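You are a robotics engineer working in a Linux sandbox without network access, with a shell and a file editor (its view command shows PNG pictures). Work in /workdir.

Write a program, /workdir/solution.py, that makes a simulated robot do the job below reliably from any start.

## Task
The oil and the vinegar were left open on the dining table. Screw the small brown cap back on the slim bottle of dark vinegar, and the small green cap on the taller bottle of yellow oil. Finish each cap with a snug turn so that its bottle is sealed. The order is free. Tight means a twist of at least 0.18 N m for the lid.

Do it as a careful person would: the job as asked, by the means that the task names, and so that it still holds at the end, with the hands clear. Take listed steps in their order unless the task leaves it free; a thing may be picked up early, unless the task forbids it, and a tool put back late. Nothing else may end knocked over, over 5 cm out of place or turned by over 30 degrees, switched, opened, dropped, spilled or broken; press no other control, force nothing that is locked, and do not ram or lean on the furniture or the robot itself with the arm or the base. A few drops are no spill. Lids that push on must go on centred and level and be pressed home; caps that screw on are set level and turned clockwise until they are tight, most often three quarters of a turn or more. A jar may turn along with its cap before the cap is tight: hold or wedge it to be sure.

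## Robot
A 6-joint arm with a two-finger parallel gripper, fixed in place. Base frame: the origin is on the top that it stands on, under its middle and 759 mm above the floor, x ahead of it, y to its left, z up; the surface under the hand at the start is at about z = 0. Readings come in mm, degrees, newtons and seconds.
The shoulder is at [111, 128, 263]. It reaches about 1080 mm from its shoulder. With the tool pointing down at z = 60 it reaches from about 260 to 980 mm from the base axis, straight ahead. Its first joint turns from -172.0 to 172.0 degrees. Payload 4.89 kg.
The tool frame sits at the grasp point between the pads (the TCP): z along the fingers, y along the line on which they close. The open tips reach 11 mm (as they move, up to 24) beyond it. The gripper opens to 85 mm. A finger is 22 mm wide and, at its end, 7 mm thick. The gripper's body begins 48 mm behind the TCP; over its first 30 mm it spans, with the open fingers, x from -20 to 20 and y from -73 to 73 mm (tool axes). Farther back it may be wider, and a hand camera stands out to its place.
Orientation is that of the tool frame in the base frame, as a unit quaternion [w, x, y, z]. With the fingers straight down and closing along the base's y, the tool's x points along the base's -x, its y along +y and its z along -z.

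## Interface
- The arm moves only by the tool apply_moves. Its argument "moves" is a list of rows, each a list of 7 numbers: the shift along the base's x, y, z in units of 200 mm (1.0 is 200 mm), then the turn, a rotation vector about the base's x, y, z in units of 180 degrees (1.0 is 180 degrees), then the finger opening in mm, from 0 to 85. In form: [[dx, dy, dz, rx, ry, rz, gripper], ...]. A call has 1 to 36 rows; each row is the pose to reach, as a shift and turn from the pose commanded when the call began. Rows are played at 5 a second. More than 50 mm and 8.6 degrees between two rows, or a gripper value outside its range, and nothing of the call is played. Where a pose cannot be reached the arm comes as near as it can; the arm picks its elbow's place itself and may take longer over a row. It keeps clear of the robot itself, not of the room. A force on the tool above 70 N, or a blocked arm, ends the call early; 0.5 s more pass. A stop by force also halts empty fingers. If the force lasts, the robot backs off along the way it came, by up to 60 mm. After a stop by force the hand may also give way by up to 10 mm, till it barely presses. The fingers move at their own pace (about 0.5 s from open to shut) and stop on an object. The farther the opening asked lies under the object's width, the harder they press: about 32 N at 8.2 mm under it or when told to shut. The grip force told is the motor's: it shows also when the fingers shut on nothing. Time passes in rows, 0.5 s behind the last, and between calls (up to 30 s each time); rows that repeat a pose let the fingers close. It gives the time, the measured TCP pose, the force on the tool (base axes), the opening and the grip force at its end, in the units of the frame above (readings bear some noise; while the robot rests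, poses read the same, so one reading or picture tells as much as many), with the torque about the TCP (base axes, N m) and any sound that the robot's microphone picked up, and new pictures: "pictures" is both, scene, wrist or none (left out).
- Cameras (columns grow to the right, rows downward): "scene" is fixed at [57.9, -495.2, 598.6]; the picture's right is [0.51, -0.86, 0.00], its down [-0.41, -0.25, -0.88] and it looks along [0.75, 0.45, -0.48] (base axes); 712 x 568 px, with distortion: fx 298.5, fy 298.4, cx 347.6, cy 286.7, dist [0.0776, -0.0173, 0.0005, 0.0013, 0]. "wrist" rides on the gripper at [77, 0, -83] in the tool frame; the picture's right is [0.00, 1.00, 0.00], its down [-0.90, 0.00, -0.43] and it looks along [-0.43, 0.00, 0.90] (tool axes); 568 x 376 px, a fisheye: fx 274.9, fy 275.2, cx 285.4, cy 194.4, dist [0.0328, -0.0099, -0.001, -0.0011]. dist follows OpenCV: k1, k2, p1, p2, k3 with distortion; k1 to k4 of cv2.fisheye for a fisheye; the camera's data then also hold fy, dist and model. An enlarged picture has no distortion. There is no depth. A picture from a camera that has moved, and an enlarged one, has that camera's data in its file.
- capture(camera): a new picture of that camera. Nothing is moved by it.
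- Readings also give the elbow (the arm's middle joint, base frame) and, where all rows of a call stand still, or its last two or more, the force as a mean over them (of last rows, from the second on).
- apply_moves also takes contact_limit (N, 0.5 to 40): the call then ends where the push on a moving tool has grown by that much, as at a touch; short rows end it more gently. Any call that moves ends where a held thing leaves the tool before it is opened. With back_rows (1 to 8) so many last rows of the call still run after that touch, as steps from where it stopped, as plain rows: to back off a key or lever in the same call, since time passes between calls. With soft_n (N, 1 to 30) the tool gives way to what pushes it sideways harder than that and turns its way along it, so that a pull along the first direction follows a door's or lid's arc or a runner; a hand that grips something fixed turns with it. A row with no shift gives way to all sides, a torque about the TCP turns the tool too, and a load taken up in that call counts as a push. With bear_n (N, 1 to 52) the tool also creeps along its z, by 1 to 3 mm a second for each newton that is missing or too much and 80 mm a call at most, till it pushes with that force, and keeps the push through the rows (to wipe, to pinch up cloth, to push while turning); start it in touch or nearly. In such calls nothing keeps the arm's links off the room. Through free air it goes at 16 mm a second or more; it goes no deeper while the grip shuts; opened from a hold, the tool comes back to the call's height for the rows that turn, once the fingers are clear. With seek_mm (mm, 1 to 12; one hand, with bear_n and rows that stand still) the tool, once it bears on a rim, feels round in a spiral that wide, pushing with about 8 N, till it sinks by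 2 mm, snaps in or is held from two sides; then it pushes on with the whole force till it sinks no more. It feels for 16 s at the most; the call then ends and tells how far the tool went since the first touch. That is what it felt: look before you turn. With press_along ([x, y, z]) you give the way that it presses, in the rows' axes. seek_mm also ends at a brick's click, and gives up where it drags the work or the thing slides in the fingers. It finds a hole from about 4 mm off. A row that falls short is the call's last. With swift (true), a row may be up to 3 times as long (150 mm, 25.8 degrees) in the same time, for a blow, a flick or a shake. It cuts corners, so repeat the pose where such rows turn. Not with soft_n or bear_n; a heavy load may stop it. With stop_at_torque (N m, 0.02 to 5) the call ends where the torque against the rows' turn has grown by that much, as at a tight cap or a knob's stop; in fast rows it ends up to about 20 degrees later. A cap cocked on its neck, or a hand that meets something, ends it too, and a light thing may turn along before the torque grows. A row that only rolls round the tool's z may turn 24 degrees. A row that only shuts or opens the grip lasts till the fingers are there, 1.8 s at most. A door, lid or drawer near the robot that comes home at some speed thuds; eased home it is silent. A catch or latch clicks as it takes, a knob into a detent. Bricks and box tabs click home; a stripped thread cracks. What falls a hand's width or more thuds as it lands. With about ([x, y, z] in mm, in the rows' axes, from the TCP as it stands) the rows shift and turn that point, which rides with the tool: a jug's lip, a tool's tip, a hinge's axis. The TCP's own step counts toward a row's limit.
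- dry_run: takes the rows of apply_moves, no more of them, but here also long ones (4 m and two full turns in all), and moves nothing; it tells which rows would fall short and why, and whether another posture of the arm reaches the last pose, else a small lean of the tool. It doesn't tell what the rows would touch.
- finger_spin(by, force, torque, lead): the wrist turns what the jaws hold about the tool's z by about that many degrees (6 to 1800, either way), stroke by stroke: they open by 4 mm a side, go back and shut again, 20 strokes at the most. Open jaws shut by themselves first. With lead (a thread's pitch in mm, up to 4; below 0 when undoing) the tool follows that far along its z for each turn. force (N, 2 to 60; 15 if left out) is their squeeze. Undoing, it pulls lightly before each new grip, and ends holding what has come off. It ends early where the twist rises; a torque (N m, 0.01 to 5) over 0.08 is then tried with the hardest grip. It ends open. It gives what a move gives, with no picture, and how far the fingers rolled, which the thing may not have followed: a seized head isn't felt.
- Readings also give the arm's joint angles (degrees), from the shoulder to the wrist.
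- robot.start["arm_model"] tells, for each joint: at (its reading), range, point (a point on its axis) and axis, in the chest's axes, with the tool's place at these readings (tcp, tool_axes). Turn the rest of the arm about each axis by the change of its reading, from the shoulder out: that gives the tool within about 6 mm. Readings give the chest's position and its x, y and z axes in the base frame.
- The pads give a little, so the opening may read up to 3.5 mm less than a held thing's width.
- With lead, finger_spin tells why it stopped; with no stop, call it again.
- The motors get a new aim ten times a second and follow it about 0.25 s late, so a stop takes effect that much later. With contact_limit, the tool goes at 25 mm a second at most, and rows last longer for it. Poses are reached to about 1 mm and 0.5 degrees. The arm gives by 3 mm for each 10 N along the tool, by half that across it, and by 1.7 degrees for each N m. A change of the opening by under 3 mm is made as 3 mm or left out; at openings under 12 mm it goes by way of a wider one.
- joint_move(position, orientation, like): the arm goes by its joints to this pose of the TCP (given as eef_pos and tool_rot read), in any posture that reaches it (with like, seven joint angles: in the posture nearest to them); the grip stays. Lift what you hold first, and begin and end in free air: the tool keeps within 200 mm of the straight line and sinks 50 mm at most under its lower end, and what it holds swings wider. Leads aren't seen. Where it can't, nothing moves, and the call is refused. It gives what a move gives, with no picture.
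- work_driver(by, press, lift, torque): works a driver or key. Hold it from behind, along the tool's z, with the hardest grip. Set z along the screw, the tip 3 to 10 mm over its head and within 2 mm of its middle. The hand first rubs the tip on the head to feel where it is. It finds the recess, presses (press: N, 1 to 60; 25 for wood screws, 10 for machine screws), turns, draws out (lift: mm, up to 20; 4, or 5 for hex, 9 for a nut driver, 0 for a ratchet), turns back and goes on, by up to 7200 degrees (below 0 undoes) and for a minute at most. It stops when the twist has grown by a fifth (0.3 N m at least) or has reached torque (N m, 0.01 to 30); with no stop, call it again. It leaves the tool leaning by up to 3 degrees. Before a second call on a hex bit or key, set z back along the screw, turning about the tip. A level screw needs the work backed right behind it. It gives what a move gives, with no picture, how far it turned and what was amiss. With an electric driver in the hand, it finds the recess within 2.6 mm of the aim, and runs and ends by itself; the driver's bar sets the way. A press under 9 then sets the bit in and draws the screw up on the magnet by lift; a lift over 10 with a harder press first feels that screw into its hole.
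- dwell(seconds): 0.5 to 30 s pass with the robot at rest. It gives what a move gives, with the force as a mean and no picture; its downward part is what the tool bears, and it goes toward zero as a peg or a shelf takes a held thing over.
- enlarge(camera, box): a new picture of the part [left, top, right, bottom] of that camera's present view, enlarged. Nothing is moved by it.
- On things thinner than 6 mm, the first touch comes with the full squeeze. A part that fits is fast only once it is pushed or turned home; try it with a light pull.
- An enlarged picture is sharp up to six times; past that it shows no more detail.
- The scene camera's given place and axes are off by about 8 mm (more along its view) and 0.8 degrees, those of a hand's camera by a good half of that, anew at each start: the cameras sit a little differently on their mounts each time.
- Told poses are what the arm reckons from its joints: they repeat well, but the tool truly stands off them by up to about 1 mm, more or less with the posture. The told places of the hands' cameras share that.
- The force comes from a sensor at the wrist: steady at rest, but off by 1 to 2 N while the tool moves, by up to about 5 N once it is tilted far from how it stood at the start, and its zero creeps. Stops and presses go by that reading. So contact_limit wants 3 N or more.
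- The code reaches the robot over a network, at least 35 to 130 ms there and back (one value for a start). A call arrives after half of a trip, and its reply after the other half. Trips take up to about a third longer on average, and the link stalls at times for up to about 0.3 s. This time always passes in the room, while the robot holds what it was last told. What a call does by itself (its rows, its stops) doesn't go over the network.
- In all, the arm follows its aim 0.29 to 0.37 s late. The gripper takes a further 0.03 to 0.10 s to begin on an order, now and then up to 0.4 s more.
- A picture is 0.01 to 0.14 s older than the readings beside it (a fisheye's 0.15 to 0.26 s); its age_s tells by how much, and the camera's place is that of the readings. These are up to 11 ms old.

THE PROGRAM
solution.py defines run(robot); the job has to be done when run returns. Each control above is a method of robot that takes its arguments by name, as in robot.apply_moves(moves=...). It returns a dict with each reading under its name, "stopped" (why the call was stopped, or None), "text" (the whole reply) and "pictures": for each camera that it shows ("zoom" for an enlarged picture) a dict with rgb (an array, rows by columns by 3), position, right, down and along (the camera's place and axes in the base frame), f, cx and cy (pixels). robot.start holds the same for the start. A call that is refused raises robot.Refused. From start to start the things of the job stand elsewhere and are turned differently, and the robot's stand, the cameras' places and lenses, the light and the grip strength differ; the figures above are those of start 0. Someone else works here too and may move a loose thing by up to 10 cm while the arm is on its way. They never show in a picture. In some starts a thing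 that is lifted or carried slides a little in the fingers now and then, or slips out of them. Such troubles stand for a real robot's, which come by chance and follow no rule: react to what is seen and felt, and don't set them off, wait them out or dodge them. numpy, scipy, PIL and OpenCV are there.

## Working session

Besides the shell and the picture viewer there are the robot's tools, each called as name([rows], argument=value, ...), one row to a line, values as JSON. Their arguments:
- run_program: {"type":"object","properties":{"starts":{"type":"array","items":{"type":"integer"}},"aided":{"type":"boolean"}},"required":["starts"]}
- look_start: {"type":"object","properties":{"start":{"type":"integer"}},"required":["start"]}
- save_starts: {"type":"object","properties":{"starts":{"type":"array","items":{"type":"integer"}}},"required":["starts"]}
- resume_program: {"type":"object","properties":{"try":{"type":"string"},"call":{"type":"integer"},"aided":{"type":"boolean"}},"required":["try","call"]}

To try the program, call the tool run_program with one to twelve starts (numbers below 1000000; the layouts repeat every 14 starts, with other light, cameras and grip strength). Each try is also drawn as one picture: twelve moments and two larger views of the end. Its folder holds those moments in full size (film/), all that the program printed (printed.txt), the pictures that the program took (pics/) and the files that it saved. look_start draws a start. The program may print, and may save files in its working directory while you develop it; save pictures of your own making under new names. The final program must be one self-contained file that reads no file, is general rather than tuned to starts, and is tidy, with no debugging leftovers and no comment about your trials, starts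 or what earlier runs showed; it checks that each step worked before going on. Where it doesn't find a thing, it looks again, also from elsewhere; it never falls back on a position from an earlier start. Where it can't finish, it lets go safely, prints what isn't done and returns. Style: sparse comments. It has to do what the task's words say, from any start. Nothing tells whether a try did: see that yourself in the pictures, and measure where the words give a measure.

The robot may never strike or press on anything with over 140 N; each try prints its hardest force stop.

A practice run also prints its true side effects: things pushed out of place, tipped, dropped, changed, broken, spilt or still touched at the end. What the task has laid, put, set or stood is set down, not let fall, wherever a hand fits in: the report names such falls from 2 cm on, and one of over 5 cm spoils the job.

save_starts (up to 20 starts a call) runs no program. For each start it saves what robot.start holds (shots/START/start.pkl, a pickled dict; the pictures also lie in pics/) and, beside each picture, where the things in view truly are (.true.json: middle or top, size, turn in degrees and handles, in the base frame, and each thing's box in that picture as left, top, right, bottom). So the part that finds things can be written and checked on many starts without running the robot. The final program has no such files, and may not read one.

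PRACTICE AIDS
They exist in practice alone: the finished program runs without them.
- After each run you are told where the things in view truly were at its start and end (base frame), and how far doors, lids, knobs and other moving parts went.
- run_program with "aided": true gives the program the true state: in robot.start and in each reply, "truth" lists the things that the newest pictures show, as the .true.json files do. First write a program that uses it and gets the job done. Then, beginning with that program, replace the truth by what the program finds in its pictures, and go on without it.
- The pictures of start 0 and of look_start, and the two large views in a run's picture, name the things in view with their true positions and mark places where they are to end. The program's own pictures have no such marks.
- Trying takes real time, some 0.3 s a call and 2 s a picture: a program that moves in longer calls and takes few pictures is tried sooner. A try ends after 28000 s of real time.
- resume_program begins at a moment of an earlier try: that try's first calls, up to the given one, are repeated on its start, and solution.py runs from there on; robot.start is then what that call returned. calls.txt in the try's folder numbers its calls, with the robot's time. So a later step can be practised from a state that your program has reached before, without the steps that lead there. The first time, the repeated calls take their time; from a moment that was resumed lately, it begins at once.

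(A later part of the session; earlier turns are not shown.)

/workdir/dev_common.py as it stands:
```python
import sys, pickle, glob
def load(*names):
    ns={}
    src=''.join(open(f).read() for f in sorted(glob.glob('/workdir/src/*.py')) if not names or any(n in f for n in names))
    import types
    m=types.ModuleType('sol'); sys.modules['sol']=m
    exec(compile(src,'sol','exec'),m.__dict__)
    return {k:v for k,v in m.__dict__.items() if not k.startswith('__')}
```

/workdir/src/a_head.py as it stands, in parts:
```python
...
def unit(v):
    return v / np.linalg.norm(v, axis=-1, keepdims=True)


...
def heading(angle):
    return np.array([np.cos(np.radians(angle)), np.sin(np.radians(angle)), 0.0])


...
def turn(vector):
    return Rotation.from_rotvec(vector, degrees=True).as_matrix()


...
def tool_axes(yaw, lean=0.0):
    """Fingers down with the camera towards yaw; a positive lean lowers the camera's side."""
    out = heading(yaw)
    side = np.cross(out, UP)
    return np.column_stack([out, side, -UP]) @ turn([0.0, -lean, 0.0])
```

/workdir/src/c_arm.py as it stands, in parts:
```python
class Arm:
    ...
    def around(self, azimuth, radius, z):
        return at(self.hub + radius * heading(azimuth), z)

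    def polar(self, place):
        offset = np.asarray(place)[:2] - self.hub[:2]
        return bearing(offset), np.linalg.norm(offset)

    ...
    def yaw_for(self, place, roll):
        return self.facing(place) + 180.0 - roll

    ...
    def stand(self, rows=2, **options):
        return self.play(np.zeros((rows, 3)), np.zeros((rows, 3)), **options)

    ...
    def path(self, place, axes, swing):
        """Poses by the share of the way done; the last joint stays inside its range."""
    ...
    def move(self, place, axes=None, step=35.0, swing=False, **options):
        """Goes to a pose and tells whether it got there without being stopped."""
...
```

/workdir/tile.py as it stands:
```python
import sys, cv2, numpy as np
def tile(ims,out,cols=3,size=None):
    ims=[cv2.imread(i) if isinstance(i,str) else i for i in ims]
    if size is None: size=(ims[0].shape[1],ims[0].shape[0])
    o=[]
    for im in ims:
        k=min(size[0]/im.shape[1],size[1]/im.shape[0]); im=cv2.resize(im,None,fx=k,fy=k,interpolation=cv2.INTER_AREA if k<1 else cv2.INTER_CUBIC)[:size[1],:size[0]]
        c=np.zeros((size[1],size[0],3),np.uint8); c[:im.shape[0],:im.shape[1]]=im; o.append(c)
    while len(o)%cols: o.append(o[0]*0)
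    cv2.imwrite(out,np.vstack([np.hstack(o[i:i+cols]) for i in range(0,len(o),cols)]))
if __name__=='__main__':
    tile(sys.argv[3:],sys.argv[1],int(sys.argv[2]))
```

```bash
cd /workdir; cat > src/b_view.py <<'E'

class View:
    """A picture with its camera. A hand camera's view shares the calibration of its mount."""

    def __init__(self, picture, mount=None):
        self.rgb = picture["rgb"].astype(np.float32)
        self.told_place = np.array(picture["position"], float)
        told = np.column_stack([picture[key] for key in ("right", "down", "along")])
        self.told_axes = Rotation.from_matrix(told).as_matrix()
        self.focal = np.array([picture["f"], picture.get("fy", picture["f"])])
        self.centre = np.array([picture["cx"], picture["cy"]])
        self.model = picture.get("model")
        self.dist = picture.get("dist")
        self.mount = np.zeros(6) if mount is None else mount
        self.usable = np.ones(self.rgb.shape[:2], np.float32)

    @property
    def place(self):
        return self.told_place + self.told_axes @ self.mount[:3]

    @property
    def axes(self):
        return self.told_axes @ turn(self.mount[3:])

    def project(self, points):
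        local = (points - self.place) @ self.axes
        depth = np.maximum(local[..., 2:], 1e-3)
        flat = local[..., :2] / depth
        r2 = np.maximum((flat ** 2).sum(-1, keepdims=True), 1e-12)
        if self.model == "fisheye":
            angle = np.arctan(np.sqrt(r2))
            flat = flat * angle * np.polyval([*self.dist[::-1], 1], angle ** 2) / np.sqrt(r2)
        elif self.model == "radial":
            k1, k2, p1, p2, k3 = self.dist
            r2 = np.minimum(r2, 3.0)
            x, y = flat[..., :1], flat[..., 1:]
            flat = flat * np.polyval([k3, k2, k1, 1], r2) + np.concatenate(
                [2 * p1 * x * y + p2 * (r2 + 2 * x * x), p1 * (r2 + 2 * y * y) + 2 * p2 * x * y], -1)
        return flat * self.focal + self.centre

    def rays(self, pixels):
        """Directions of a hand camera's pixels."""
        flat = (pixels - self.centre) / self.focal
        if self.model == "fisheye":
            bent = angle = np.maximum(np.linalg.norm(flat, axis=-1, keepdims=True), 1e-9)
            for _ in range(5):
                angle = bent / np.polyval([*self.dist[::-1], 1], angle ** 2)
            flat = flat * np.tan(np.minimum(angle, 1.5)) / bent
        return unit(np.concatenate([flat, np.ones_like(flat[..., :1])], -1)) @ self.axes.T

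    def ground(self, pixels, z=0.0):
        rays = self.rays(pixels)
        return self.place + rays * (z - self.place[2]) / rays[..., 2:]

    def sample(self, image, points):
        """Values of an image of this view at points in space; zero outside of it."""
        pixels = self.project(points)
        count = pixels[..., 0].size
        grid = np.full((count // 1024 + 1, 1024, 2), -9.0, np.float32)
        grid.reshape(-1, 2)[:count] = np.clip(pixels.reshape(-1, 2), -9, 9999)
        values = cv2.remap(image, grid, None, cv2.INTER_LINEAR)
        return values.reshape(-1, *image.shape[2:])[:count].reshape(points.shape[:-1] + image.shape[2:])

    def sees(self, points):
        return self.sample(self.usable, points) > 0.99

    def hide_hand(self, place, axes, opening):
        """Marks the fingers and the lens's dark corners as unusable."""
        rows, columns = np.indices(self.usable.shape)
        rays = self.rays(np.dstack([columns, rows]))
        free = rays @ self.axes[:, 2] > np.cos(np.radians(57))
        eye, rays = (self.place - place) @ axes, rays @ axes
        for x in (15.0, 0.0, -15.0):
            hit = eye + rays * (x - eye[0]) / np.minimum(rays[..., :1], -1e-6)
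            y, z = np.abs(hit[..., 1]), hit[..., 2]
            tips = 32.0 if opening < 80 else 20.0
            free &= ~((z < tips) & (y < 85) & ((y > opening / 2 - 9) | (z < -30)))
        self.usable = free.astype(np.float32)

    def cloth(self):
        bright, dim = self.rgb.max(-1), self.rgb.min(-1)
        return (bright > 110) & (dim > 0.7 * bright)


def table_direction(views, arm):
    """The azimuth in which most of the tablecloth lies."""
    azimuths = np.arange(-150.0, 151.0, 3.0)
    points = np.array([[arm.around(a, r, 0.0) for r in range(550, 1101, 15)] for a in azimuths])
    white = sum(view.sample(view.cloth().astype(np.float32), points) * view.sees(points) for view in views)
    seen = sum(view.sees(points).astype(float) for view in views)
    share = ndimage.gaussian_filter1d((white / np.maximum(seen, 1)).mean(1), 5, mode="constant")
    return azimuths[np.argmax(share)]

E
cat > t_dir.py <<'E'
from dev_common import *
globals().update(load())
import os,json
from tile import tile
class Rb: pass
ims=[]
for i in sorted(map(int,os.listdir('shots'))):
    r=Rb(); r.start=pickle.load(open(f'shots/{i}/start.pkl','rb'))
    a=Arm(r); vs=[View(r.start['pictures'][c]) for c in ('scene','wrist')]
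    vs[1].hide_hand(a.place,a.axes,85)
    th=json.load(open(f'shots/{i}/pics/000_scene.true.json'))['things']
    print(i,table_direction(vs,a),[round(a.polar(t['centre'])[0]) for t in th if 'bottle' in t['name']],vs[0].rgb.shape[:2],end=' | ')
    if i>=14 and len(ims)<12: ims.append((vs[1].rgb*(0.5+0.5*vs[1].usable[...,None]))[:,:,::-1].astype(np.uint8))
tile(ims,'v/a.png',4,(400,265))
E
python3 t_dir.py
```

```text
0 -36.0 [-48, -47] (568, 712) | 1 90.0 [70, 96] (568, 712) | 2 -21.0 [-9, -4] (568, 712) | 3 -21.0 [-34, -10] (568, 712) | 4 -30.0 [-21, -31] (568, 712) | 5 -84.0 [-66, -76] (568, 712) | 6 78.0 [77, 89] (568, 712) | 7 -84.0 [-83, -69] (568, 712) | 8 -12.0 [-16, -3] (568, 712) | 9 87.0 [83, 79] (568, 712) | 10 -27.0 [-12, -10] (568, 712) | 11 78.0 [87, 90] (568, 712) | 12 69.0 [82, 91] (568, 712) | 13 -48.0 [-74, -44] (568, 712) | 14 -42.0 [-48, -47] (568, 712) | 15 87.0 [70, 96] (568, 712) | 16 -30.0 [-9, -4] (568, 712) | 17 -21.0 [-34, -10] (568, 712) | 18 -123.0 [-21, -31] (568, 712) | 19 -75.0 [-66, -76] (568, 712) | 20 84.0 [77, 89] (568, 712) | 21 -78.0 [-83, -69] (568, 712) | 22 -15.0 [-16, -3] (568, 712) | 23 63.0 [83, 79] (568, 712) | 24 -24.0 [-12, -10] (568, 712) | 25 75.0 [87, 90] (568, 712) | 26 78.0 [82, 91] (568, 712) | 27 -48.0 [-74, -44] (568, 712) | 35 -81.0 [-83, -69] (568, 712) | 38 -27.0 [-12, -10] (568, 712) | 40 78.0 [82, 91] (568, 712) | 49 -72.0 [-83, -69] (568, 712) | 52 -24.0 [-12, -10] (568, 712) | 63 -69.0 [-83, -69] (568, 712) | 
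```

View /workdir/v/a.png

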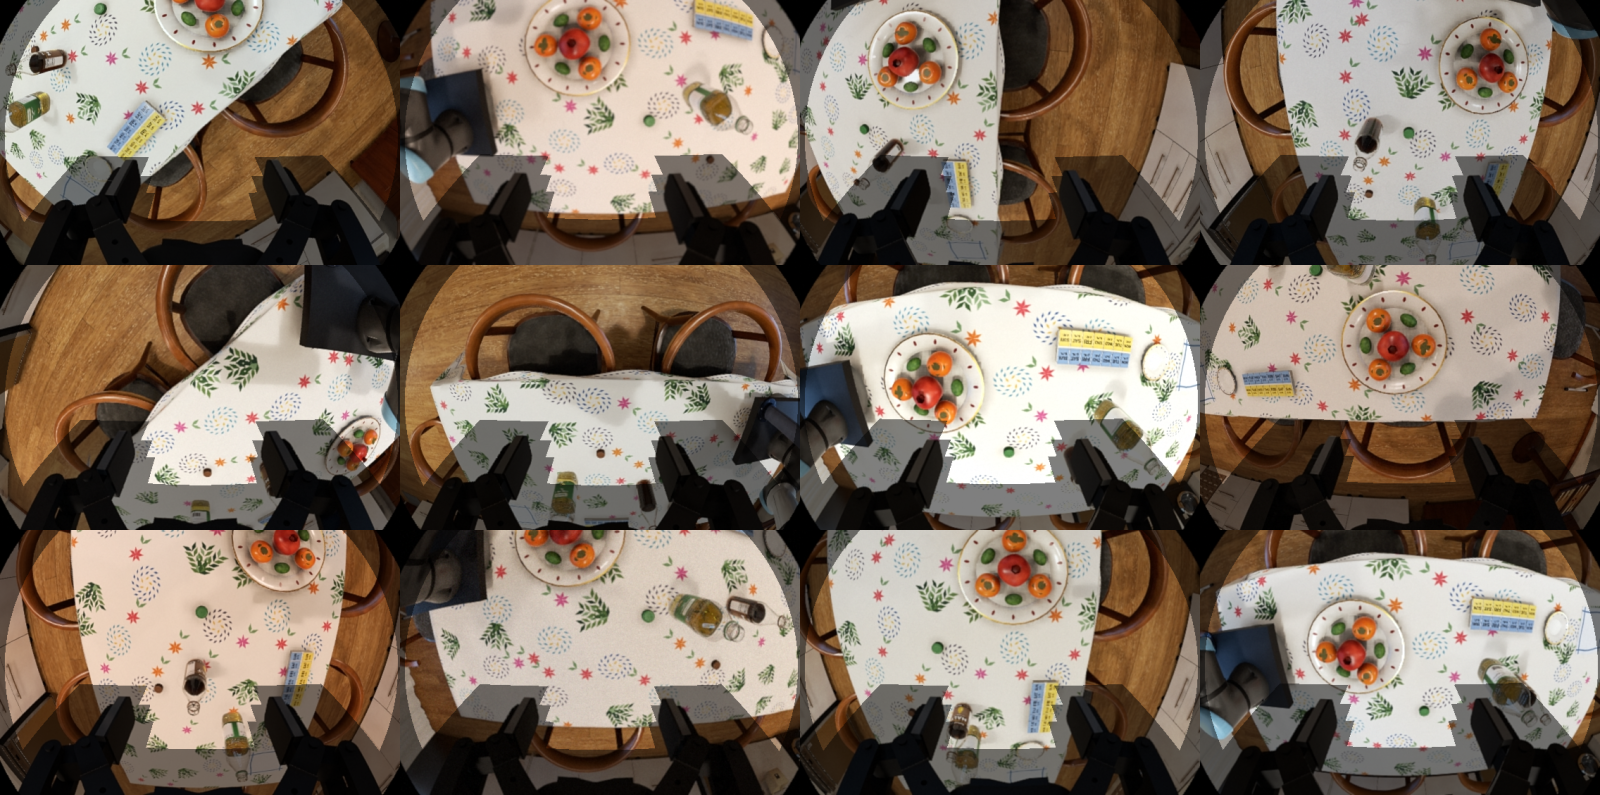

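```bash
cd /workdir; python3 tile.py v/a.png 3 shots/{18,17,21,23,16,15}/pics/000_scene.png; python3 -c "
import cv2; im=cv2.imread('v/a.png'); cv2.imwrite('v/a.png',cv2.resize(im,None,fx=.6,fy=.6,interpolation=cv2.INTER_AREA))"; cat shots/18/pics/000_scene.json
```

```text
{"position": [1006.3, 97.4, 808.3], "right": [-0.6811, 0.7322, 0.0], "down": [0.4586, 0.4267, -0.7795], "along": [-0.5707, -0.5309, -0.6264], "f": 580.9, "cx": 347.6, "cy": 286.7, "fy": 580.8, "dist": [0.0776, -0.0173, 0.0005, 0.0013, 0], "model": "radial", "age_s": 0.067}
```

View /workdir/v/a.png

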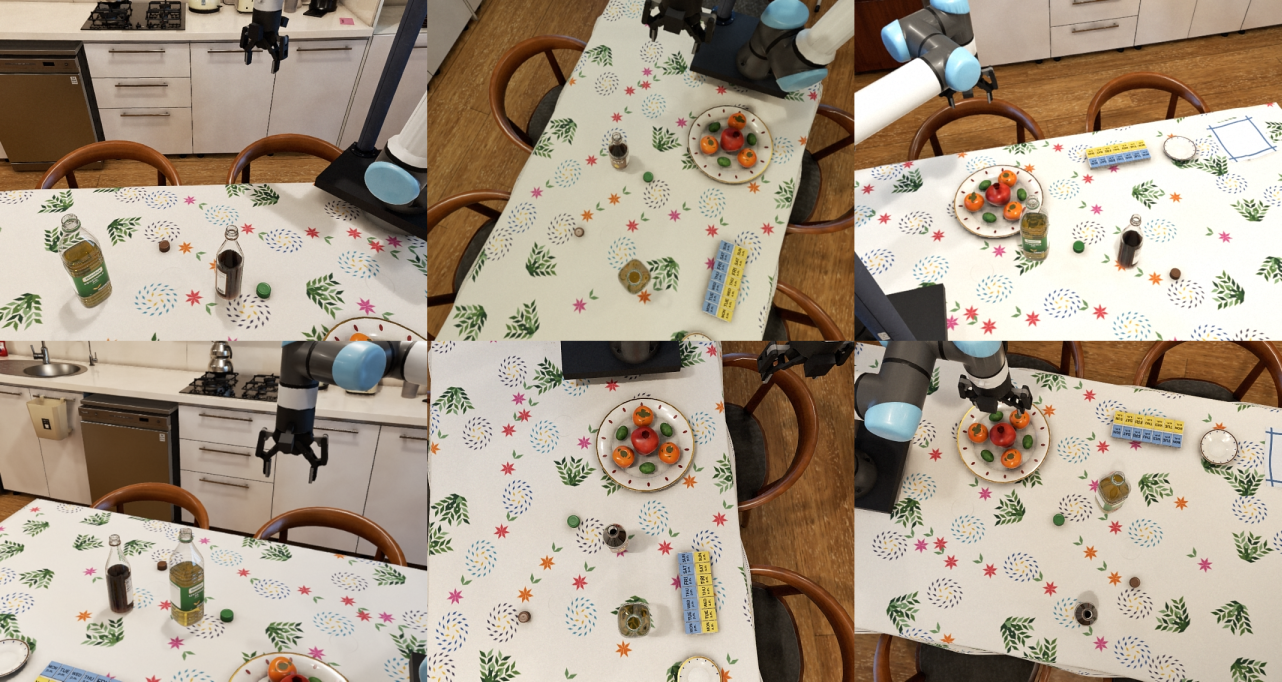

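```bash
cd /workdir; python3 - <<'E'
s=open('src/b_view.py').read()
i=s.index('def table_direction')
s=s[:i]+'''def table_direction(views, arm):
    """The azimuth in which the tablecloth runs farthest from the robot's stand."""
    azimuths = np.arange(-150.0, 151.0, 3.0)
    points = np.array([[arm.around(a, r, 0.0) for r in range(350, 1201, 15)] for a in azimuths])
    seen = sum(view.sees(points).astype(float) for view in views)
    white = sum(view.sample(view.cloth().astype(np.float32), points) * view.sees(points) for view in views)
    share = ndimage.uniform_filter((white + 0.04) / (seen + 0.1), (3, 9))
    run = (share * np.minimum.accumulate(np.minimum(share, 0.5), axis=1))[:, 12:].mean(1)
    return azimuths[np.argmax(ndimage.gaussian_filter1d(run, 5, mode="constant"))]

'''
open('src/b_view.py','w').write(s)
E
python3 t_dir.py | sed 's/(568, 712)//g'
cat > solution.py <<'E'
import sys; sys.path.insert(0,'/workdir')
from dev_common import *
globals().update(load())
def run(robot):
    a=Arm(robot); data=[]; T={}
    def note(r):
        for t in r.get('truth',[]):
            n={'condiment bottle':'vinegar','vegetable oil bottle':'oil'}.get(t['name'])
            if t['name']=='lid': n='green' if t['size'][0]>35 else 'brown'
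            if n:
                if n in T and T[n]!=t['centre']: print('MOVED',n,T[n],t['centre'],r['clock'] if 'clock' in r else '',a.place)
                T[n]=t['centre']
    def shot(tag,zoom=None,size=70):
        a.stand(1); r=robot.capture(camera='wrist'); note(r)
        d=dict(tag=tag,pic=r['pictures']['wrist'],place=a.place,axes=a.axes,opening=a.opening)
        v=View(d['pic']); v.hide_hand(a.place,a.axes,a.opening)
        if zoom is not None:
            c=v.project(zoom); h=v.focal[0]*size/2/np.linalg.norm(zoom-v.place)
            d['zoom']=robot.enlarge(camera='wrist',box=[int(x) for x in (max(c[0]-h,0),max(c[1]-h,0),c[0]+h,min(c[1]+h,375))])['pictures']['zoom']
        d['truth']=dict(T); data.append(d); return v
    note(robot.start)
    vs=[View(robot.start['pictures'][c]) for c in ('scene','wrist')]; vs[1].hide_hand(a.place,a.axes,85)
    az=table_direction(vs,a)
    for k in range(3):
        p=a.around(az,560,470); a.move(p,tool_axes(a.yaw_for(p,0)),swing=True); vs.append(shot('survey'))
        new=table_direction(vs,a); print('az',az,new)
        done=abs(new-az)<=12; az=new
        if done: break
    for da,r,z,roll in ((-8,680,440,-100),(0,780,430,0),(8,680,440,100)):
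        p=a.around(az+da,r,z); a.move(p,tool_axes(a.yaw_for(p,roll)),swing=True); shot('survey'); print(a.place-p, a.state['joint angles'])
    for n,top in (('vinegar',233),('oil',273)):
        for da,off,h in ((0,60,140),(-50,75,140),(50,75,140)):
            b=at(T[n],top); yaw=a.yaw_for(b,0)+da
            if a.polar(b)[1]>800: off+=50
            eye=b+off*heading(yaw)+[0,0,h+(273-top)*0.5]; R=tool_axes(yaw)
            p=eye-R@[77,0,-83]
            if not a.move(p,R,swing=True): print('stopped',a.state['stopped'])
            shot(n,b-[0,0,8])
    for n in ('brown','green'):
        if n not in T:
            p=a.around(az-15,700,330); a.move(p,tool_axes(a.yaw_for(p,0)),swing=True); shot('extra')
        if n not in T: print('no',n); continue
        for roll in (0,90):
            p=at(T[n],320); a.move(p,tool_axes(a.yaw_for(p,roll)),swing=True); shot(n,at(T[n],9),90)
    pickle.dump(data,open('data.pkl','wb'))
    print(T)
E
```

```text
0 -39.0 [-48, -47]  | 1 87.0 [70, 96]  | 2 -18.0 [-9, -4]  | 3 -18.0 [-34, -10]  | 4 -30.0 [-21, -31]  | 5 -81.0 [-66, -76]  | 6 66.0 [77, 89]  | 7 -69.0 [-83, -69]  | 8 -9.0 [-16, -3]  | 9 72.0 [83, 79]  | 10 -21.0 [-12, -10]  | 11 66.0 [87, 90]  | 12 66.0 [82, 91]  | 13 -48.0 [-74, -44]  | 14 -42.0 [-48, -47]  | 15 84.0 [70, 96]  | 16 -27.0 [-9, -4]  | 17 -18.0 [-34, -10]  | 18 -39.0 [-21, -31]  | 19 -75.0 [-66, -76]  | 20 66.0 [77, 89]  | 21 -81.0 [-83, -69]  | 22 -12.0 [-16, -3]  | 23 63.0 [83, 79]  | 24 -15.0 [-12, -10]  | 25 66.0 [87, 90]  | 26 69.0 [82, 91]  | 27 -48.0 [-74, -44]  | 35 -81.0 [-83, -69]  | 38 -21.0 [-12, -10]  | 40 75.0 [82, 91]  | 49 -78.0 [-83, -69]  | 52 -24.0 [-12, -10]  | 63 -75.0 [-83, -69]  | 
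```

run_program(starts=[14,15,16,17,18,19,20], aided=true)

```text
start 14: the program ran to its end; ended at 61 s after 52 calls; force stops 0; side effects: none; picture: runs/009_start14/film.png
truly, at the start (base frame, mm): condiment bottle middle [520.0, -518.0, 117.0], turned -106.0 degrees; vegetable oil bottle middle [662.0, -642.0, 137.0], turned 160.0 degrees
truly, at the end (base frame, mm): condiment bottle middle [520.0, -518.0, 117.0], turned -106.0 degrees; vegetable oil bottle middle [662.0, -642.0, 137.0], turned 160.0 degrees; lid middle [389.0, -346.0, 9.0], turned 135.0 degrees; persimmon middle [376.0, -103.0, 30.0], turned -176.0 degrees; feijoa middle [451.0, -83.0, 21.0], turned 45.0 degrees; pomegranate middle [396.0, -28.0, 44.0], turned 155.0 degrees; feijoa middle [321.0, -48.0, 21.0], turned -75.0 degrees; lid middle [467.0, -636.0, 9.0], turned 135.0 degrees; fruit platter middle [396.0, -28.0, 12.0], turned 135.0 degrees
truly, parts that move: monday evening lid turns from 0 (shut) to 85 (open) degrees: -0 at the start, -0 to -0 on the way, -0 at the end; tuesday evening lid turns from 0 (shut) to 85 (open) degrees: -0 at the start, -0 to -0 on the way, -0 at the end; wednesday evening lid turns from 0 (shut) to 85 (open) degrees: -0 at the start, -0 to -0 on the way, -0 at the end
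az -42.0 -45.0
[-0.73421574 -0.12785317 -0.1       ] [-64.5, 24.5, 0.0, 60.8, 85.1, 89.6, -99.9]
[-0.34328933  0.34328933  0.1       ] [-54.9, 42.8, 0.0, 32.9, 75.6, 90.0, -0.3]
[ 0.72785317 -0.56578426 -0.3       ] [-48.4, 24.5, 0.0, 60.9, 85.5, 90.0, 100.0]
{'vinegar': [520.0, -518.0, 117.0], 'oil': [662.0, -642.0, 137.0], 'brown': [467.0, -636.0, 9.0], 'green': [389.0, -346.0, 9.0]}

start 15: the program ran to its end; ended at 61 s after 52 calls; force stops 0; side effects: none; picture: runs/009_start15/film.png
truly, at the start (base frame, mm): condiment bottle middle [337.0, 744.0, 117.0], turned 153.0 degrees; vegetable oil bottle middle [-19.0, 764.0, 137.0], turned 128.0 degrees
truly, at the end (base frame, mm): condiment bottle middle [337.0, 744.0, 117.0], turned 153.0 degrees; vegetable oil bottle middle [-19.0, 764.0, 137.0], turned 128.0 degrees; lid middle [70.0, 620.0, 9.0], turned -90.0 degrees; persimmon middle [-93.0, 439.0, 30.0], turned -41.0 degrees; feijoa middle [-160.0, 478.0, 21.0], turned 180.0 degrees; pomegranate middle [-160.0, 400.0, 44.0], turned -70.0 degrees; feijoa middle [-92.0, 361.0, 21.0], turned 60.0 degrees; lid middle [220.0, 880.0, 9.0], turned -90.0 degrees; fruit platter middle [-160.0, 400.0, 12.0], turned -90.0 degrees
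truly, parts that move: saturday evening lid turns from 0 (shut) to 85 (open) degrees: -0 at the start, -0 to -0 on the way, -0 at the end; sunday evening lid turns from 0 (shut) to 85 (open) degrees: -0 at the start, -0 to -0 on the way, -0 at the end; friday evening lid turns from 0 (shut) to 85 (open) degrees: -0 at the start, -0 to -0 on the way, -0 at the end; thursday evening lid turns from 0 (shut) to 85 (open) degrees: -0 at the start, -0 to -0 on the way, -0 at the end; wednesday evening lid turns from 0 (shut) to 85 (open) degrees: -0 at the start, -0 to -0 on the way, -0 at the end; tuesday evening lid turns from 0 (shut) to 85 (open) degrees: -0 at the start, -0 to -0 on the way, -0 at the end; saturday morning lid turns from 0 (shut) to 85 (open) degrees: -0 at the start, -0 to -0 on the way, -0 at the end; sunday morning lid turns from 0 (shut) to 85 (open) degrees: -0 at the start, -0 to -0 on the way, -0 at the end
az 84.0 84.0
[-0.40688901 -0.50109387  0.        ] [64.7, 24.6, 0.0, 60.6, 84.9, 90.0, -100.1]
[ 0.26779865  0.27292161 -0.2       ] [74.2, 43.0, 0.0, 32.6, 75.5, 90.4, -0.2]
[-0.36834224  0.41423763  0.        ] [80.8, 24.4, 0.0, 60.9, 85.5, 90.3, 100.3]
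{'vinegar': [337.0, 744.0, 117.0], 'oil': [-19.0, 764.0, 137.0], 'brown': [220.0, 880.0, 9.0], 'green': [70.0, 620.0, 9.0]}

start 16: the program ran to its end; ended at 69 s after 53 calls; force stops 0; side effects: none; picture: runs/009_start16/film.png
truly, at the start (base frame, mm): condiment bottle middle [640.0, -96.0, 117.0], turned 118.0 degrees; vegetable oil bottle middle [854.0, -62.0, 137.0], turned 90.0 degrees
truly, at the end (base frame, mm): condiment bottle middle [640.0, -96.0, 117.0], turned 118.0 degrees; vegetable oil bottle middle [854.0, -62.0, 137.0], turned 90.0 degrees; lid middle [570.0, -220.0, 9.0], turned 180.0 degrees; persimmon middle [389.0, -57.0, 30.0], turned -131.0 degrees; feijoa middle [428.0, 10.0, 21.0], turned 90.0 degrees; pomegranate middle [350.0, 10.0, 44.0], turned -160.0 degrees; feijoa middle [311.0, -58.0, 21.0], turned -30.0 degrees; lid middle [830.0, -370.0, 9.0], turned 180.0 degrees; fruit platter middle [350.0, 10.0, 12.0], turned 180.0 degrees
truly, parts that move: sunday evening lid turns from 0 (shut) to 85 (open) degrees: -0 at the start, -0 to -0 on the way, -0 at the end; saturday evening lid turns from 0 (shut) to 85 (open) degrees: -0 at the start, -0 to -0 on the way, -0 at the end; friday evening lid turns from 0 (shut) to 85 (open) degrees: -0 at the start, -0 to -0 on the way, -0 at the end; thursday evening lid turns from 0 (shut) to 85 (open) degrees: -0 at the start, -0 to -0 on the way, -0 at the end; sunday morning lid turns from 0 (shut) to 85 (open) degrees: -0 at the start, -0 to -0 on the way, -0 at the end; saturday morning lid turns from 0 (shut) to 85 (open) degrees: -0 at the start, -0 to -0 on the way, -0 at the end; wednesday evening lid turns from 0 (shut) to 85 (open) degrees: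 -0 at the start, -0 to -0 on the way, -0 at the end; friday morning lid turns from 0 (shut) to 85 (open) degrees: -0 at the start, -0 to -0 on the way, -0 at the end
az -27.0 -24.0
[0.12729461 0.34509968 0.        ] [-43.3, 24.6, 0.0, 60.5, 84.9, 90.1, -99.5]
[-0.06545696 -0.1454184   0.2       ] [-33.8, 42.7, 0.0, 33.1, 75.9, 90.3, -0.2]
[ 0.04204676 -0.06659804  0.        ] [-27.3, 24.3, 0.0, 61.1, 85.6, 90.2, 100.0]
{'vinegar': [640.0, -96.0, 117.0], 'oil': [854.0, -62.0, 137.0], 'brown': [830.0, -370.0, 9.0], 'green': [570.0, -220.0, 9.0]}

start 17: the program ran to its end; ended at 61 s after 52 calls; force stops 0; side effects: none; picture: runs/009_start17/film.png
truly, at the start (base frame, mm): condiment bottle middle [550.0, -334.0, 117.0], turned 93.0 degrees; vegetable oil bottle middle [890.0, -150.0, 137.0], turned 63.0 degrees
truly, at the end (base frame, mm): condiment bottle middle [550.0, -334.0, 117.0], turned 93.0 degrees; vegetable oil bottle middle [890.0, -150.0, 137.0], turned 63.0 degrees; lid middle [570.0, -220.0, 9.0], turned 180.0 degrees; persimmon middle [389.0, -57.0, 30.0], turned -131.0 degrees; feijoa middle [428.0, 10.0, 21.0], turned 90.0 degrees; pomegranate middle [350.0, 10.0, 44.0], turned -160.0 degrees; feijoa middle [311.0, -58.0, 21.0], turned -30.0 degrees; lid middle [830.0, -370.0, 9.0], turned 180.0 degrees; fruit platter middle [350.0, 10.0, 12.0], turned -180.0 degrees
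truly, parts that move: tuesday evening lid turns from 0 (shut) to 85 (open) degrees: -0 at the start, -0 to -0 on the way, -0 at the end; wednesday evening lid turns from 0 (shut) to 85 (open) degrees: -0 at the start, -0 to -0 on the way, -0 at the end; monday evening lid turns from 0 (shut) to 85 (open) degrees: -0 at the start, -0 to -0 on the way, -0 at the end; thursday evening lid turns from 0 (shut) to 85 (open) degrees: -0 at the start, -0 to -0 on the way, -0 at the end; friday evening lid turns from 0 (shut) to 85 (open) degrees: -0 at the start, -0 to -0 on the way, -0 at the end; saturday evening lid turns from 0 (shut) to 85 (open) degrees: -0 at the start, -0 to -0 on the way, -0 at the end; sunday evening lid turns from 0 (shut) to 85 (open) degrees: -0 at the start, -0 to -0 on the way, -0 at the end; tuesday morning lid turns from 0 (shut) to 85 (open) degrees: -0 at the start, -0 to -0 on the way, -0 at the end
az -18.0 -18.0
[ 0.42004852  0.19237982 -0.2       ] [-37.3, 24.6, 0.0, 60.7, 85.2, 89.9, -99.8]
[-0.12408271  0.23325561  0.5       ] [-27.8, 43.1, 0.0, 32.2, 75.1, 90.2, -0.2]
[ 0.53072795 -0.31923919 -0.3       ] [-21.4, 24.6, 0.0, 60.7, 85.3, 90.0, 100.1]
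{'vinegar': [550.0, -334.0, 117.0], 'oil': [890.0, -150.0, 137.0], 'green': [570.0, -220.0, 9.0], 'brown': [830.0, -370.0, 9.0]}

start 18: the program ran to its end; ended at 67 s after 52 calls; force stops 0; side effects: none; picture: runs/009_start18/film.png
truly, at the start (base frame, mm): condiment bottle middle [587.0, -205.0, 117.0], turned 7.0 degrees; vegetable oil bottle middle [821.0, -450.0, 137.0], turned 174.0 degrees
truly, at the end (base frame, mm): condiment bottle middle [587.0, -205.0, 117.0], turned 7.0 degrees; vegetable oil bottle middle [821.0, -450.0, 137.0], turned 174.0 degrees; lid middle [530.0, -134.0, 9.0], turned 135.0 degrees; persimmon middle [517.0, 109.0, 30.0], turned -176.0 degrees; feijoa middle [593.0, 129.0, 21.0], turned 45.0 degrees; pomegranate middle [537.0, 184.0, 44.0], turned 155.0 degrees; feijoa middle [462.0, 164.0, 21.0], turned -75.0 degrees; lid middle [608.0, -424.0, 9.0], turned 135.0 degrees; fruit platter middle [537.0, 184.0, 12.0], turned 135.0 degrees
truly, parts that move: sunday evening lid turns from 0 (shut) to 85 (open) degrees: -0 at the start, -0 to -0 on the way, -0 at the end; saturday evening lid turns from 0 (shut) to 85 (open) degrees: -0 at the start, -0 to -0 on the way, -0 at the end; friday evening lid turns from 0 (shut) to 85 (open) degrees: -0 at the start, -0 to -0 on the way, -0 at the end; monday evening lid turns from 0 (shut) to 85 (open) degrees: -0 at the start, -0 to -0 on the way, -0 at the end; tuesday evening lid turns from 0 (shut) to 85 (open) degrees: -0 at the start, -0 to -0 on the way, -0 at the end
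az -39.0 -30.0
[-0.14731245 -0.35019678  0.1       ] [-49.4, 24.7, 0.0, 60.4, 84.8, 90.0, -100.0]
[-0.19981495  0.9         0.5       ] [-39.7, 42.7, 0.0, 32.9, 75.6, 90.4, 0.1]
[-0.08502111 -0.96751648 -0.6       ] [-33.4, 24.5, 0.0, 60.9, 85.4, 90.2, 99.9]
{'vinegar': [587.0, -205.0, 117.0], 'oil': [821.0, -450.0, 137.0], 'brown': [608.0, -424.0, 9.0], 'green': [530.0, -134.0, 9.0]}

start 19: the program ran to its end; ended at 59 s after 54 calls; force stops 0; side effects: none; picture: runs/009_start19/film.png
truly, at the start (base frame, mm): condiment bottle middle [309.0, -551.0, 117.0], turned 96.0 degrees; vegetable oil bottle middle [268.0, -861.0, 137.0], turned -79.0 degrees
truly, at the end (base frame, mm): condiment bottle middle [309.0, -551.0, 117.0], turned 96.0 degrees; vegetable oil bottle middle [268.0, -861.0, 137.0], turned -79.0 degrees; lid middle [280.0, -470.0, 9.0], turned 90.0 degrees; persimmon middle [443.0, -289.0, 30.0], turned 139.0 degrees; feijoa middle [510.0, -328.0, 21.0], turned 0.0 degrees; pomegranate middle [510.0, -250.0, 44.0], turned 110.0 degrees; feijoa middle [443.0, -211.0, 21.0], turned -120.0 degrees; lid middle [130.0, -730.0, 9.0], turned 90.0 degrees; fruit platter middle [510.0, -250.0, 12.0], turned 90.0 degrees
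truly, parts that move: sunday evening lid turns from 0 (shut) to 85 (open) degrees: -0 at the start, -0 to -0 on the way, -0 at the end; saturday evening lid turns from 0 (shut) to 85 (open) degrees: -0 at the start, -0 to -0 on the way, -0 at the end; friday evening lid turns from 0 (shut) to 85 (open) degrees: -0 at the start, -0 to -0 on the way, -0 at the end; thursday evening lid turns from 0 (shut) to 85 (open) degrees: -0 at the start, -0 to -0 on the way, -0 at the end; wednesday evening lid turns from 0 (shut) to 85 (open) degrees: -0 at the start, -0 to -0 on the way, -0 at the end; sunday morning lid turns from 0 (shut) to 85 (open) degrees: -0 at the start, -0 to -0 on the way, -0 at the end; saturday morning lid turns from 0 (shut) to 85 (open) degrees: -0 at the start, -0 to -0 on the way, -0 at the end; monday evening lid turns from 0 (shut) to 85 (open) degrees: -0 at the start, -0 to -0 on the way, -0 at the end
az -75.0 -75.0
[-344.67115352  -58.86861688   14.4       ] [-119.6, 44.6, 0.0, 25.9, 70.4, 89.9, -113.2]
[0.02114482 0.62214451 0.2       ] [-84.9, 42.9, 0.0, 32.6, 75.3, 90.0, 0.2]
[ 0.10283263 -0.05669965 -0.2       ] [-78.4, 24.5, 0.0, 60.9, 85.4, 89.9, 100.0]
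{'vinegar': [309.0, -551.0, 117.0], 'oil': [268.0, -861.0, 137.0], 'brown': [130.0, -730.0, 9.0], 'green': [280.0, -470.0, 9.0]}

start 20: the program ran to its end; ended at 61 s after 52 calls; force stops 0; side effects: none; picture: runs/009_start20/film.png
truly, at the start (base frame, mm): condiment bottle middle [236.0, 790.0, 117.0], turned 171.0 degrees; vegetable oil bottle middle [76.0, 878.0, 137.0], turned 65.0 degrees; persimmon middle [-78.0, 389.0, 31.0], turned -90.0 degrees; sunday evening lid middle [-96.0, 704.0, 19.0], turned to -0.0 degrees (shut 0.0, open 85.0); sunday morning lid middle [-143.0, 704.0, 19.0], turned to -0.0 degrees (shut 0.0, open 85.0); feijoa middle [-10.0, 428.0, 21.0], turned 180.0 degrees; pomegranate middle [-10.0, 350.0, 44.0], turned -70.0 degrees; saturday evening lid middle [-96.0, 736.0, 19.0], turned to -0.0 degrees (shut 0.0, open 85.0); saturday morning lid middle [-143.0, 736.0, 19.0], turned to -0.0 degrees (shut 0.0, open 85.0)
truly, at the end (base frame, mm): condiment bottle middle [236.0, 790.0, 117.0], turned 171.0 degrees; vegetable oil bottle middle [76.0, 878.0, 137.0], turned 65.0 degrees; lid middle [220.0, 570.0, 9.0], turned -90.0 degrees; persimmon middle [57.0, 389.0, 30.0], turned -41.0 degrees; feijoa middle [-10.0, 428.0, 21.0], turned 180.0 degrees; pomegranate middle [-10.0, 350.0, 44.0], turned -70.0 degrees; feijoa middle [58.0, 311.0, 21.0], turned 60.0 degrees; lid middle [370.0, 830.0, 9.0], turned -90.0 degrees; fruit platter middle [-10.0, 350.0, 12.0], turned -90.0 degrees
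truly, parts that move: sunday evening lid turns from 0 (shut) to 85 (open) degrees: -0 at the start, -0 to -0 on the way, -0 at the end; sunday morning lid turns from 0 (shut) to 85 (open) degrees: -0 at the start, -0 to -0 on the way, -0 at the end; saturday evening lid turns from 0 (shut) to 85 (open) degrees: -0 at the start, -0 to -0 on the way, -0 at the end; saturday morning lid turns from 0 (shut) to 85 (open) degrees: -0 at the start, -0 to -0 on the way, -0 at the end; friday evening lid turns from 0 (shut) to 85 (open) degrees: -0 at the start, -0 to -0 on the way, -0 at the end; thursday evening lid turns from 0 (shut) to 85 (open) degrees: -0 at the start, -0 to -0 on the way, -0 at the end; wednesday evening lid turns from 0 (shut) to 85 (open) degrees: -0 at the start, -0 to -0 on the way, -0 at the end; tuesday evening lid turns from 0 (shut) to 85 (open) degrees: -0 at the start, -0 to -0 on the way, -0 at the end
az 66.0 69.0
[-0.37054177  0.25859915  0.2       ] [49.7, 24.6, 0.0, 60.5, 84.8, 90.0, -100.2]
[ 0.17299935  0.30726733 -0.4       ] [59.2, 43.0, 0.0, 32.5, 75.4, 90.3, 0.3]
[ 0.23328305 -0.37164405  0.        ] [65.7, 24.5, 0.0, 60.7, 85.1, 90.2, 100.1]
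{'vinegar': [236.0, 790.0, 117.0], 'oil': [76.0, 878.0, 137.0], 'brown': [370.0, 830.0, 9.0], 'green': [220.0, 570.0, 9.0]}
```

```bash
cd /workdir; head -12 runs/009_start19/calls.txt | tr '\n' ';'; python3 -c "
import pickle
d=pickle.load(open('shots/19/start.pkl','rb')); print(d['text']); print(d['arm_model']['range'])
for x in pickle.load(open('runs/009_start19/data.pkl','rb'))[:4]: print(x['tag'],x['place'])
"; python3 tile.py v/a.png 3 $(ls runs/009_start19/film/*.png | head -3)
```

```text
1 1.3 s apply_moves;2 2.2 s apply_moves;3 3.0 s apply_moves;4 3.1 s capture;5 4.2 s apply_moves;6 5.0 s apply_moves;7 5.1 s capture;8 9.8 s apply_moves;9 10.9 s apply_moves;10 11.8 s apply_moves;11 11.8 s capture;12 15.4 s apply_moves;clock: 0.0
eef_pos: [-242.9, -736.7, 453.0]
tool_rot: [0.0, 0.0, 1.0, 0.0]
ft_force: [0.0, 0.0, 0.0]
moment: [0.0, 0.0, 0.0]
width: 85.3
gripper_force: 0.1
joint angles: [-122.1, 50.6, 0.0, 14.9, 65.6, 90.0, -122.1]
elbow: [-108.0, -281.9, 533.1]
chest position: [-0.1, -0.1, 262.8]
chest axes: [[1.0, 0.0004, 0.0], [-0.0004, 1.0, 0.0], [0.0, 0.0, 1.0]]
[[-170.0, 170.0], [-95.0, 112.0], [0.0, 0.0], [2.0, 164.0], [-66.0, 273.0], [-170.0, 170.0], [-175.0, 175.0]]
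survey [-201.9 -733.9  454.4]
survey [-201.9 -733.9  454.4]
survey [ 261.8 -752.9  430.2]
survey [ 325.7 -626.1  439.8]
```

View /workdir/v/a.png

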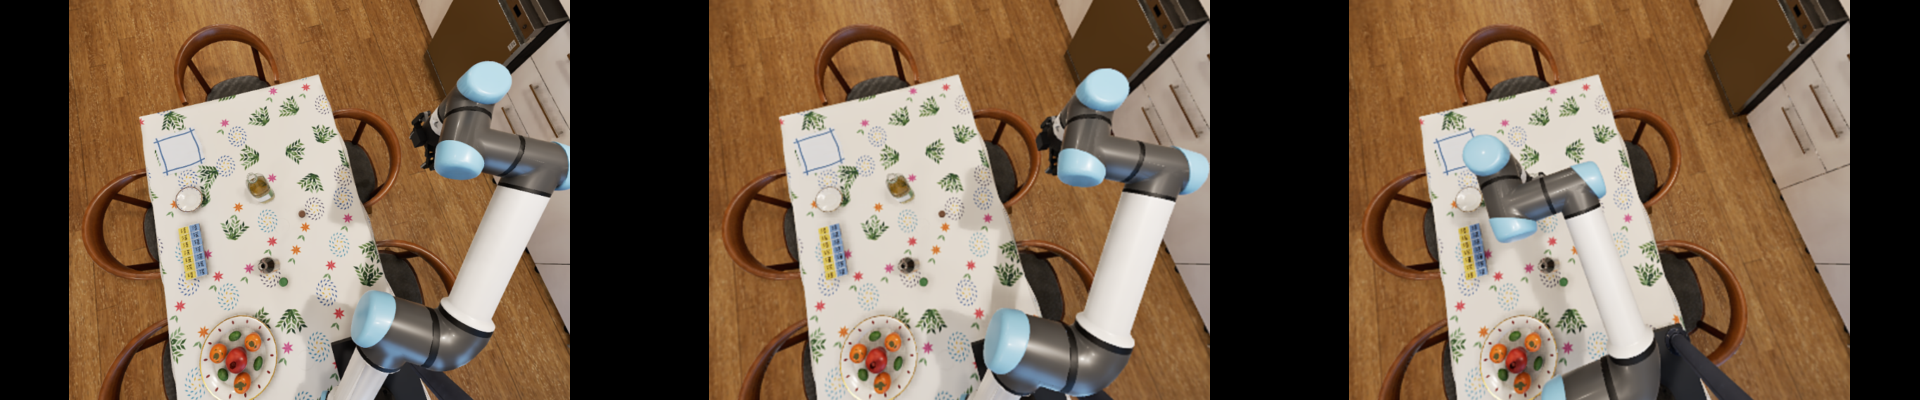

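```bash
cd /workdir; cp solution.py exp_collect.py; cat > solution.py <<'E'
import sys; sys.path.insert(0,'/workdir')
from dev_common import *
globals().update(load())
def run(robot):
    a=Arm(robot)
    for k in range(3):
        p=a.around(-75,560,470); a.move(p,tool_axes(a.yaw_for(p,0)),swing=True); print(a.place,a.state['joint angles'],a.state['stopped'], a.state['text'].split('chest axes')[1][50:])
E
```

```text
(no output)
```

run_program(starts=[19])

```text
start 19: the program ran to its end; ended at 4 s after 4 calls; force stops 0; side effects: none; picture: runs/010_start19/film.png
truly, at the start (base frame, mm): condiment bottle middle [309.0, -551.0, 117.0], turned 96.0 degrees; vegetable oil bottle middle [268.0, -861.0, 137.0], turned -79.0 degrees
truly, at the end (base frame, mm): condiment bottle middle [309.0, -551.0, 117.0], turned 96.0 degrees; vegetable oil bottle middle [268.0, -861.0, 137.0], turned -79.0 degrees
[-202.  -734.2  453.9] [-119.6, 44.6, 0.0, 25.9, 70.5, 89.9, -113.1] None 0]]
[-202.  -734.2  453.9] [-119.6, 44.6, 0.0, 25.9, 70.5, 89.9, -113.1] None 0]]
[-202.  -734.2  453.9] [-119.6, 44.6, 0.0, 25.9, 70.5, 89.9, -113.1] None 0]]
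```

```bash
cd /workdir; cat > solution.py <<'E'
import sys; sys.path.insert(0,'/workdir')
from dev_common import *
globals().update(load())
class W:
    def __init__(s,r): s.r=r; s.start=r.start
    def apply_moves(s,**k):
        print(len(k['moves']),np.round(k['moves'][0],3),np.round(k['moves'][-1],3))
        print('DRY',s.r.dry_run(moves=k['moves'])['text'])
        r=s.r.apply_moves(**k); print({k:v for k,v in r.items() if k not in ('text','chest axes','chest position','pictures')}); return r
def run(robot):
    a=Arm(W(robot))
    for k in range(2):
        p=a.around(-75,560,470); a.move(p,tool_axes(a.yaw_for(p,0)),swing=True)
E
```

```text
(no output)
```

run_program(starts=[19])

```text
start 19: the program ran to its end; ended at 3 s after 6 calls; force stops 0; side effects: none; picture: runs/011_start19/film.png
truly, at the start (base frame, mm): condiment bottle middle [309.0, -551.0, 117.0], turned 96.0 degrees; vegetable oil bottle middle [268.0, -861.0, 137.0], turned -79.0 degrees
truly, at the end (base frame, mm): condiment bottle middle [309.0, -551.0, 117.0], turned 96.0 degrees; vegetable oil bottle middle [268.0, -861.0, 137.0], turned -79.0 degrees
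e+01]
DRY would fall short: row 2, 3, 4, 5, 6, 7, 8, 9, 10, 11, 12, 13, 14, 15, 16, 17, 18, 19, 20 (row 2: the arm would meet the robot's body; short by 10.0 mm and 2.0 degrees; another posture of the arm reaches the last pose)
{'stopped': None, 'clock': 1.1, 'eef_pos': [-201.9, -734.0, 453.7], 'tool_rot': [0.001, 0.058, 0.998, 0.001], 'ft_force': [-0.8, -0.6, -0.2], 'moment': [0.08, -0.1, 0.01], 'width': 85.3, 'gripper_force': 0.0, 'joint angles': [-119.6, 44.6, 0.0, 26.0, 70.5, 89.9, -112.9], 'elbow': [-81.0, -263.1, 566.0], 'out of reach, approached as far as the arm can': "row 2 (row 2: the arm would meet the robot's body; short by 10.0 mm and 2.0 degrees)", "joints allow a turn about the tool's z of": [280.0, -60.0]}
3 [ 7.2e-02  7.1e-02  4.0e-03  0.0e+00  0.0e+00 -2.2e-02  8.5e+01] [ 1.40e-01  1.43e-01  8.00e-03  0.00e+00  0.00e+00 -4.50e-02  8.50e+01]
DRY would fall short: row 1, 2, 3 (row 1: the arm would meet the robot's body; short by 20.0 mm and 4.0 degrees; no clear posture reaches the last pose from here; it does with the tool turned by [8.0, 29.0, 0.0] degrees about the base axes)
{'stopped': None, 'clock': 2.1, 'eef_pos': [-202.1, -734.0, 453.7], 'tool_rot': [0.001, 0.058, 0.998, 0.0], 'ft_force': [-0.7, -0.8, -0.1], 'moment': [0.1, -0.1, 0.01], 'width': 85.3, 'gripper_force': 0.1, 'joint angles': [-119.6, 44.6, 0.0, 26.0, 70.5, 89.9, -113.0], 'elbow': [-81.0, -263.1, 566.0], 'out of reach, approached as far as the arm can': "row 1 (row 1: the arm would meet the robot's body; short by 20.0 mm and 4.0 degrees)", "joints allow a turn about the tool's z of": [280.0, -60.0]}
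21 [ 1.28e-01  1.40e-02  4.00e-03  0.00e+00  0.00e+00 -2.30e-02  8.50e+01] [ 2.035e+00  9.650e-01  8.200e-02  0.000e+00  0.000e+00 -4.570e-01
  8.500e+01]
DRY would fall short: row 1, 2, 3, 4, 5, 6, 7, 8, 9, 10, 11, 12, 13, 14, 15, 16, 17, 18, 19, 20, 21 (row 1: the arm would meet the robot's body; short by 26.0 mm and 4.0 degrees; another posture of the arm reaches the last pose)
{'stopped': None, 'clock': 3.0, 'eef_pos': [-202.1, -734.0, 453.8], 'tool_rot': [0.001, 0.058, 0.998, 0.0], 'ft_force': [-1.0, -0.4, -0.2], 'moment': [0.05, -0.12, 0.02], 'width': 85.3, 'gripper_force': 0.1, 'joint angles': [-119.6, 44.6, 0.0, 26.0, 70.5, 89.9, -113.0], 'elbow': [-81.0, -263.1, 566.0], 'out of reach, approached as far as the arm can': "row 1 (row 1: the arm would meet the robot's body; short by 26.0 mm and 4.0 degrees)", "joints allow a turn about the tool's z of": [280.0, -60.0]}
```

```bash
cd /workdir; cat shots/19/pics/000_scene.json; python3 tile.py v/a.png 2 shots/19/pics/000_scene.png runs/009_start19/film/04*.png
```

```text
{"position": [119.9, -525.5, 1162.2], "right": [-0.961, 0.2767, 0.0], "down": [0.2702, 0.9383, -0.2159], "along": [-0.0597, -0.2074, -0.9764], "f": 364.1, "cx": 347.6, "cy": 286.7, "fy": 364.0, "dist": [0.0776, -0.0173, 0.0005, 0.0013, 0], "model": "radial", "age_s": 0.032}
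```

View /workdir/v/a.png

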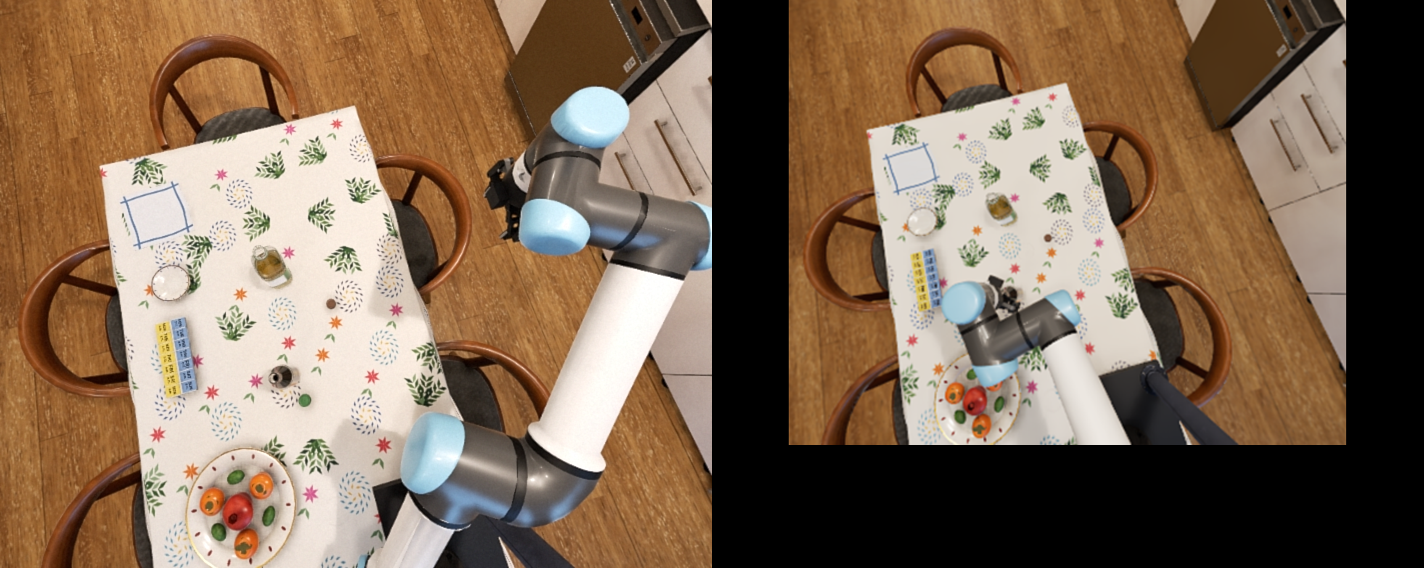

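```bash
cd /workdir
python3 - <<'E'
import pickle,glob,numpy as np
from tile import tile
ims=[]
for f in sorted(glob.glob('runs/009*/data.pkl'))[:5]:
    D=pickle.load(open(f,'rb'))
    z=[d for d in D if 'zoom' in d]
    ims+=[z[i]['zoom']['rgb'][:,:,::-1] for i in (0,1,3,4,6,8)]
tile(ims,'v/a.png',6,(280,280))
E
```

```text
(no output)
```

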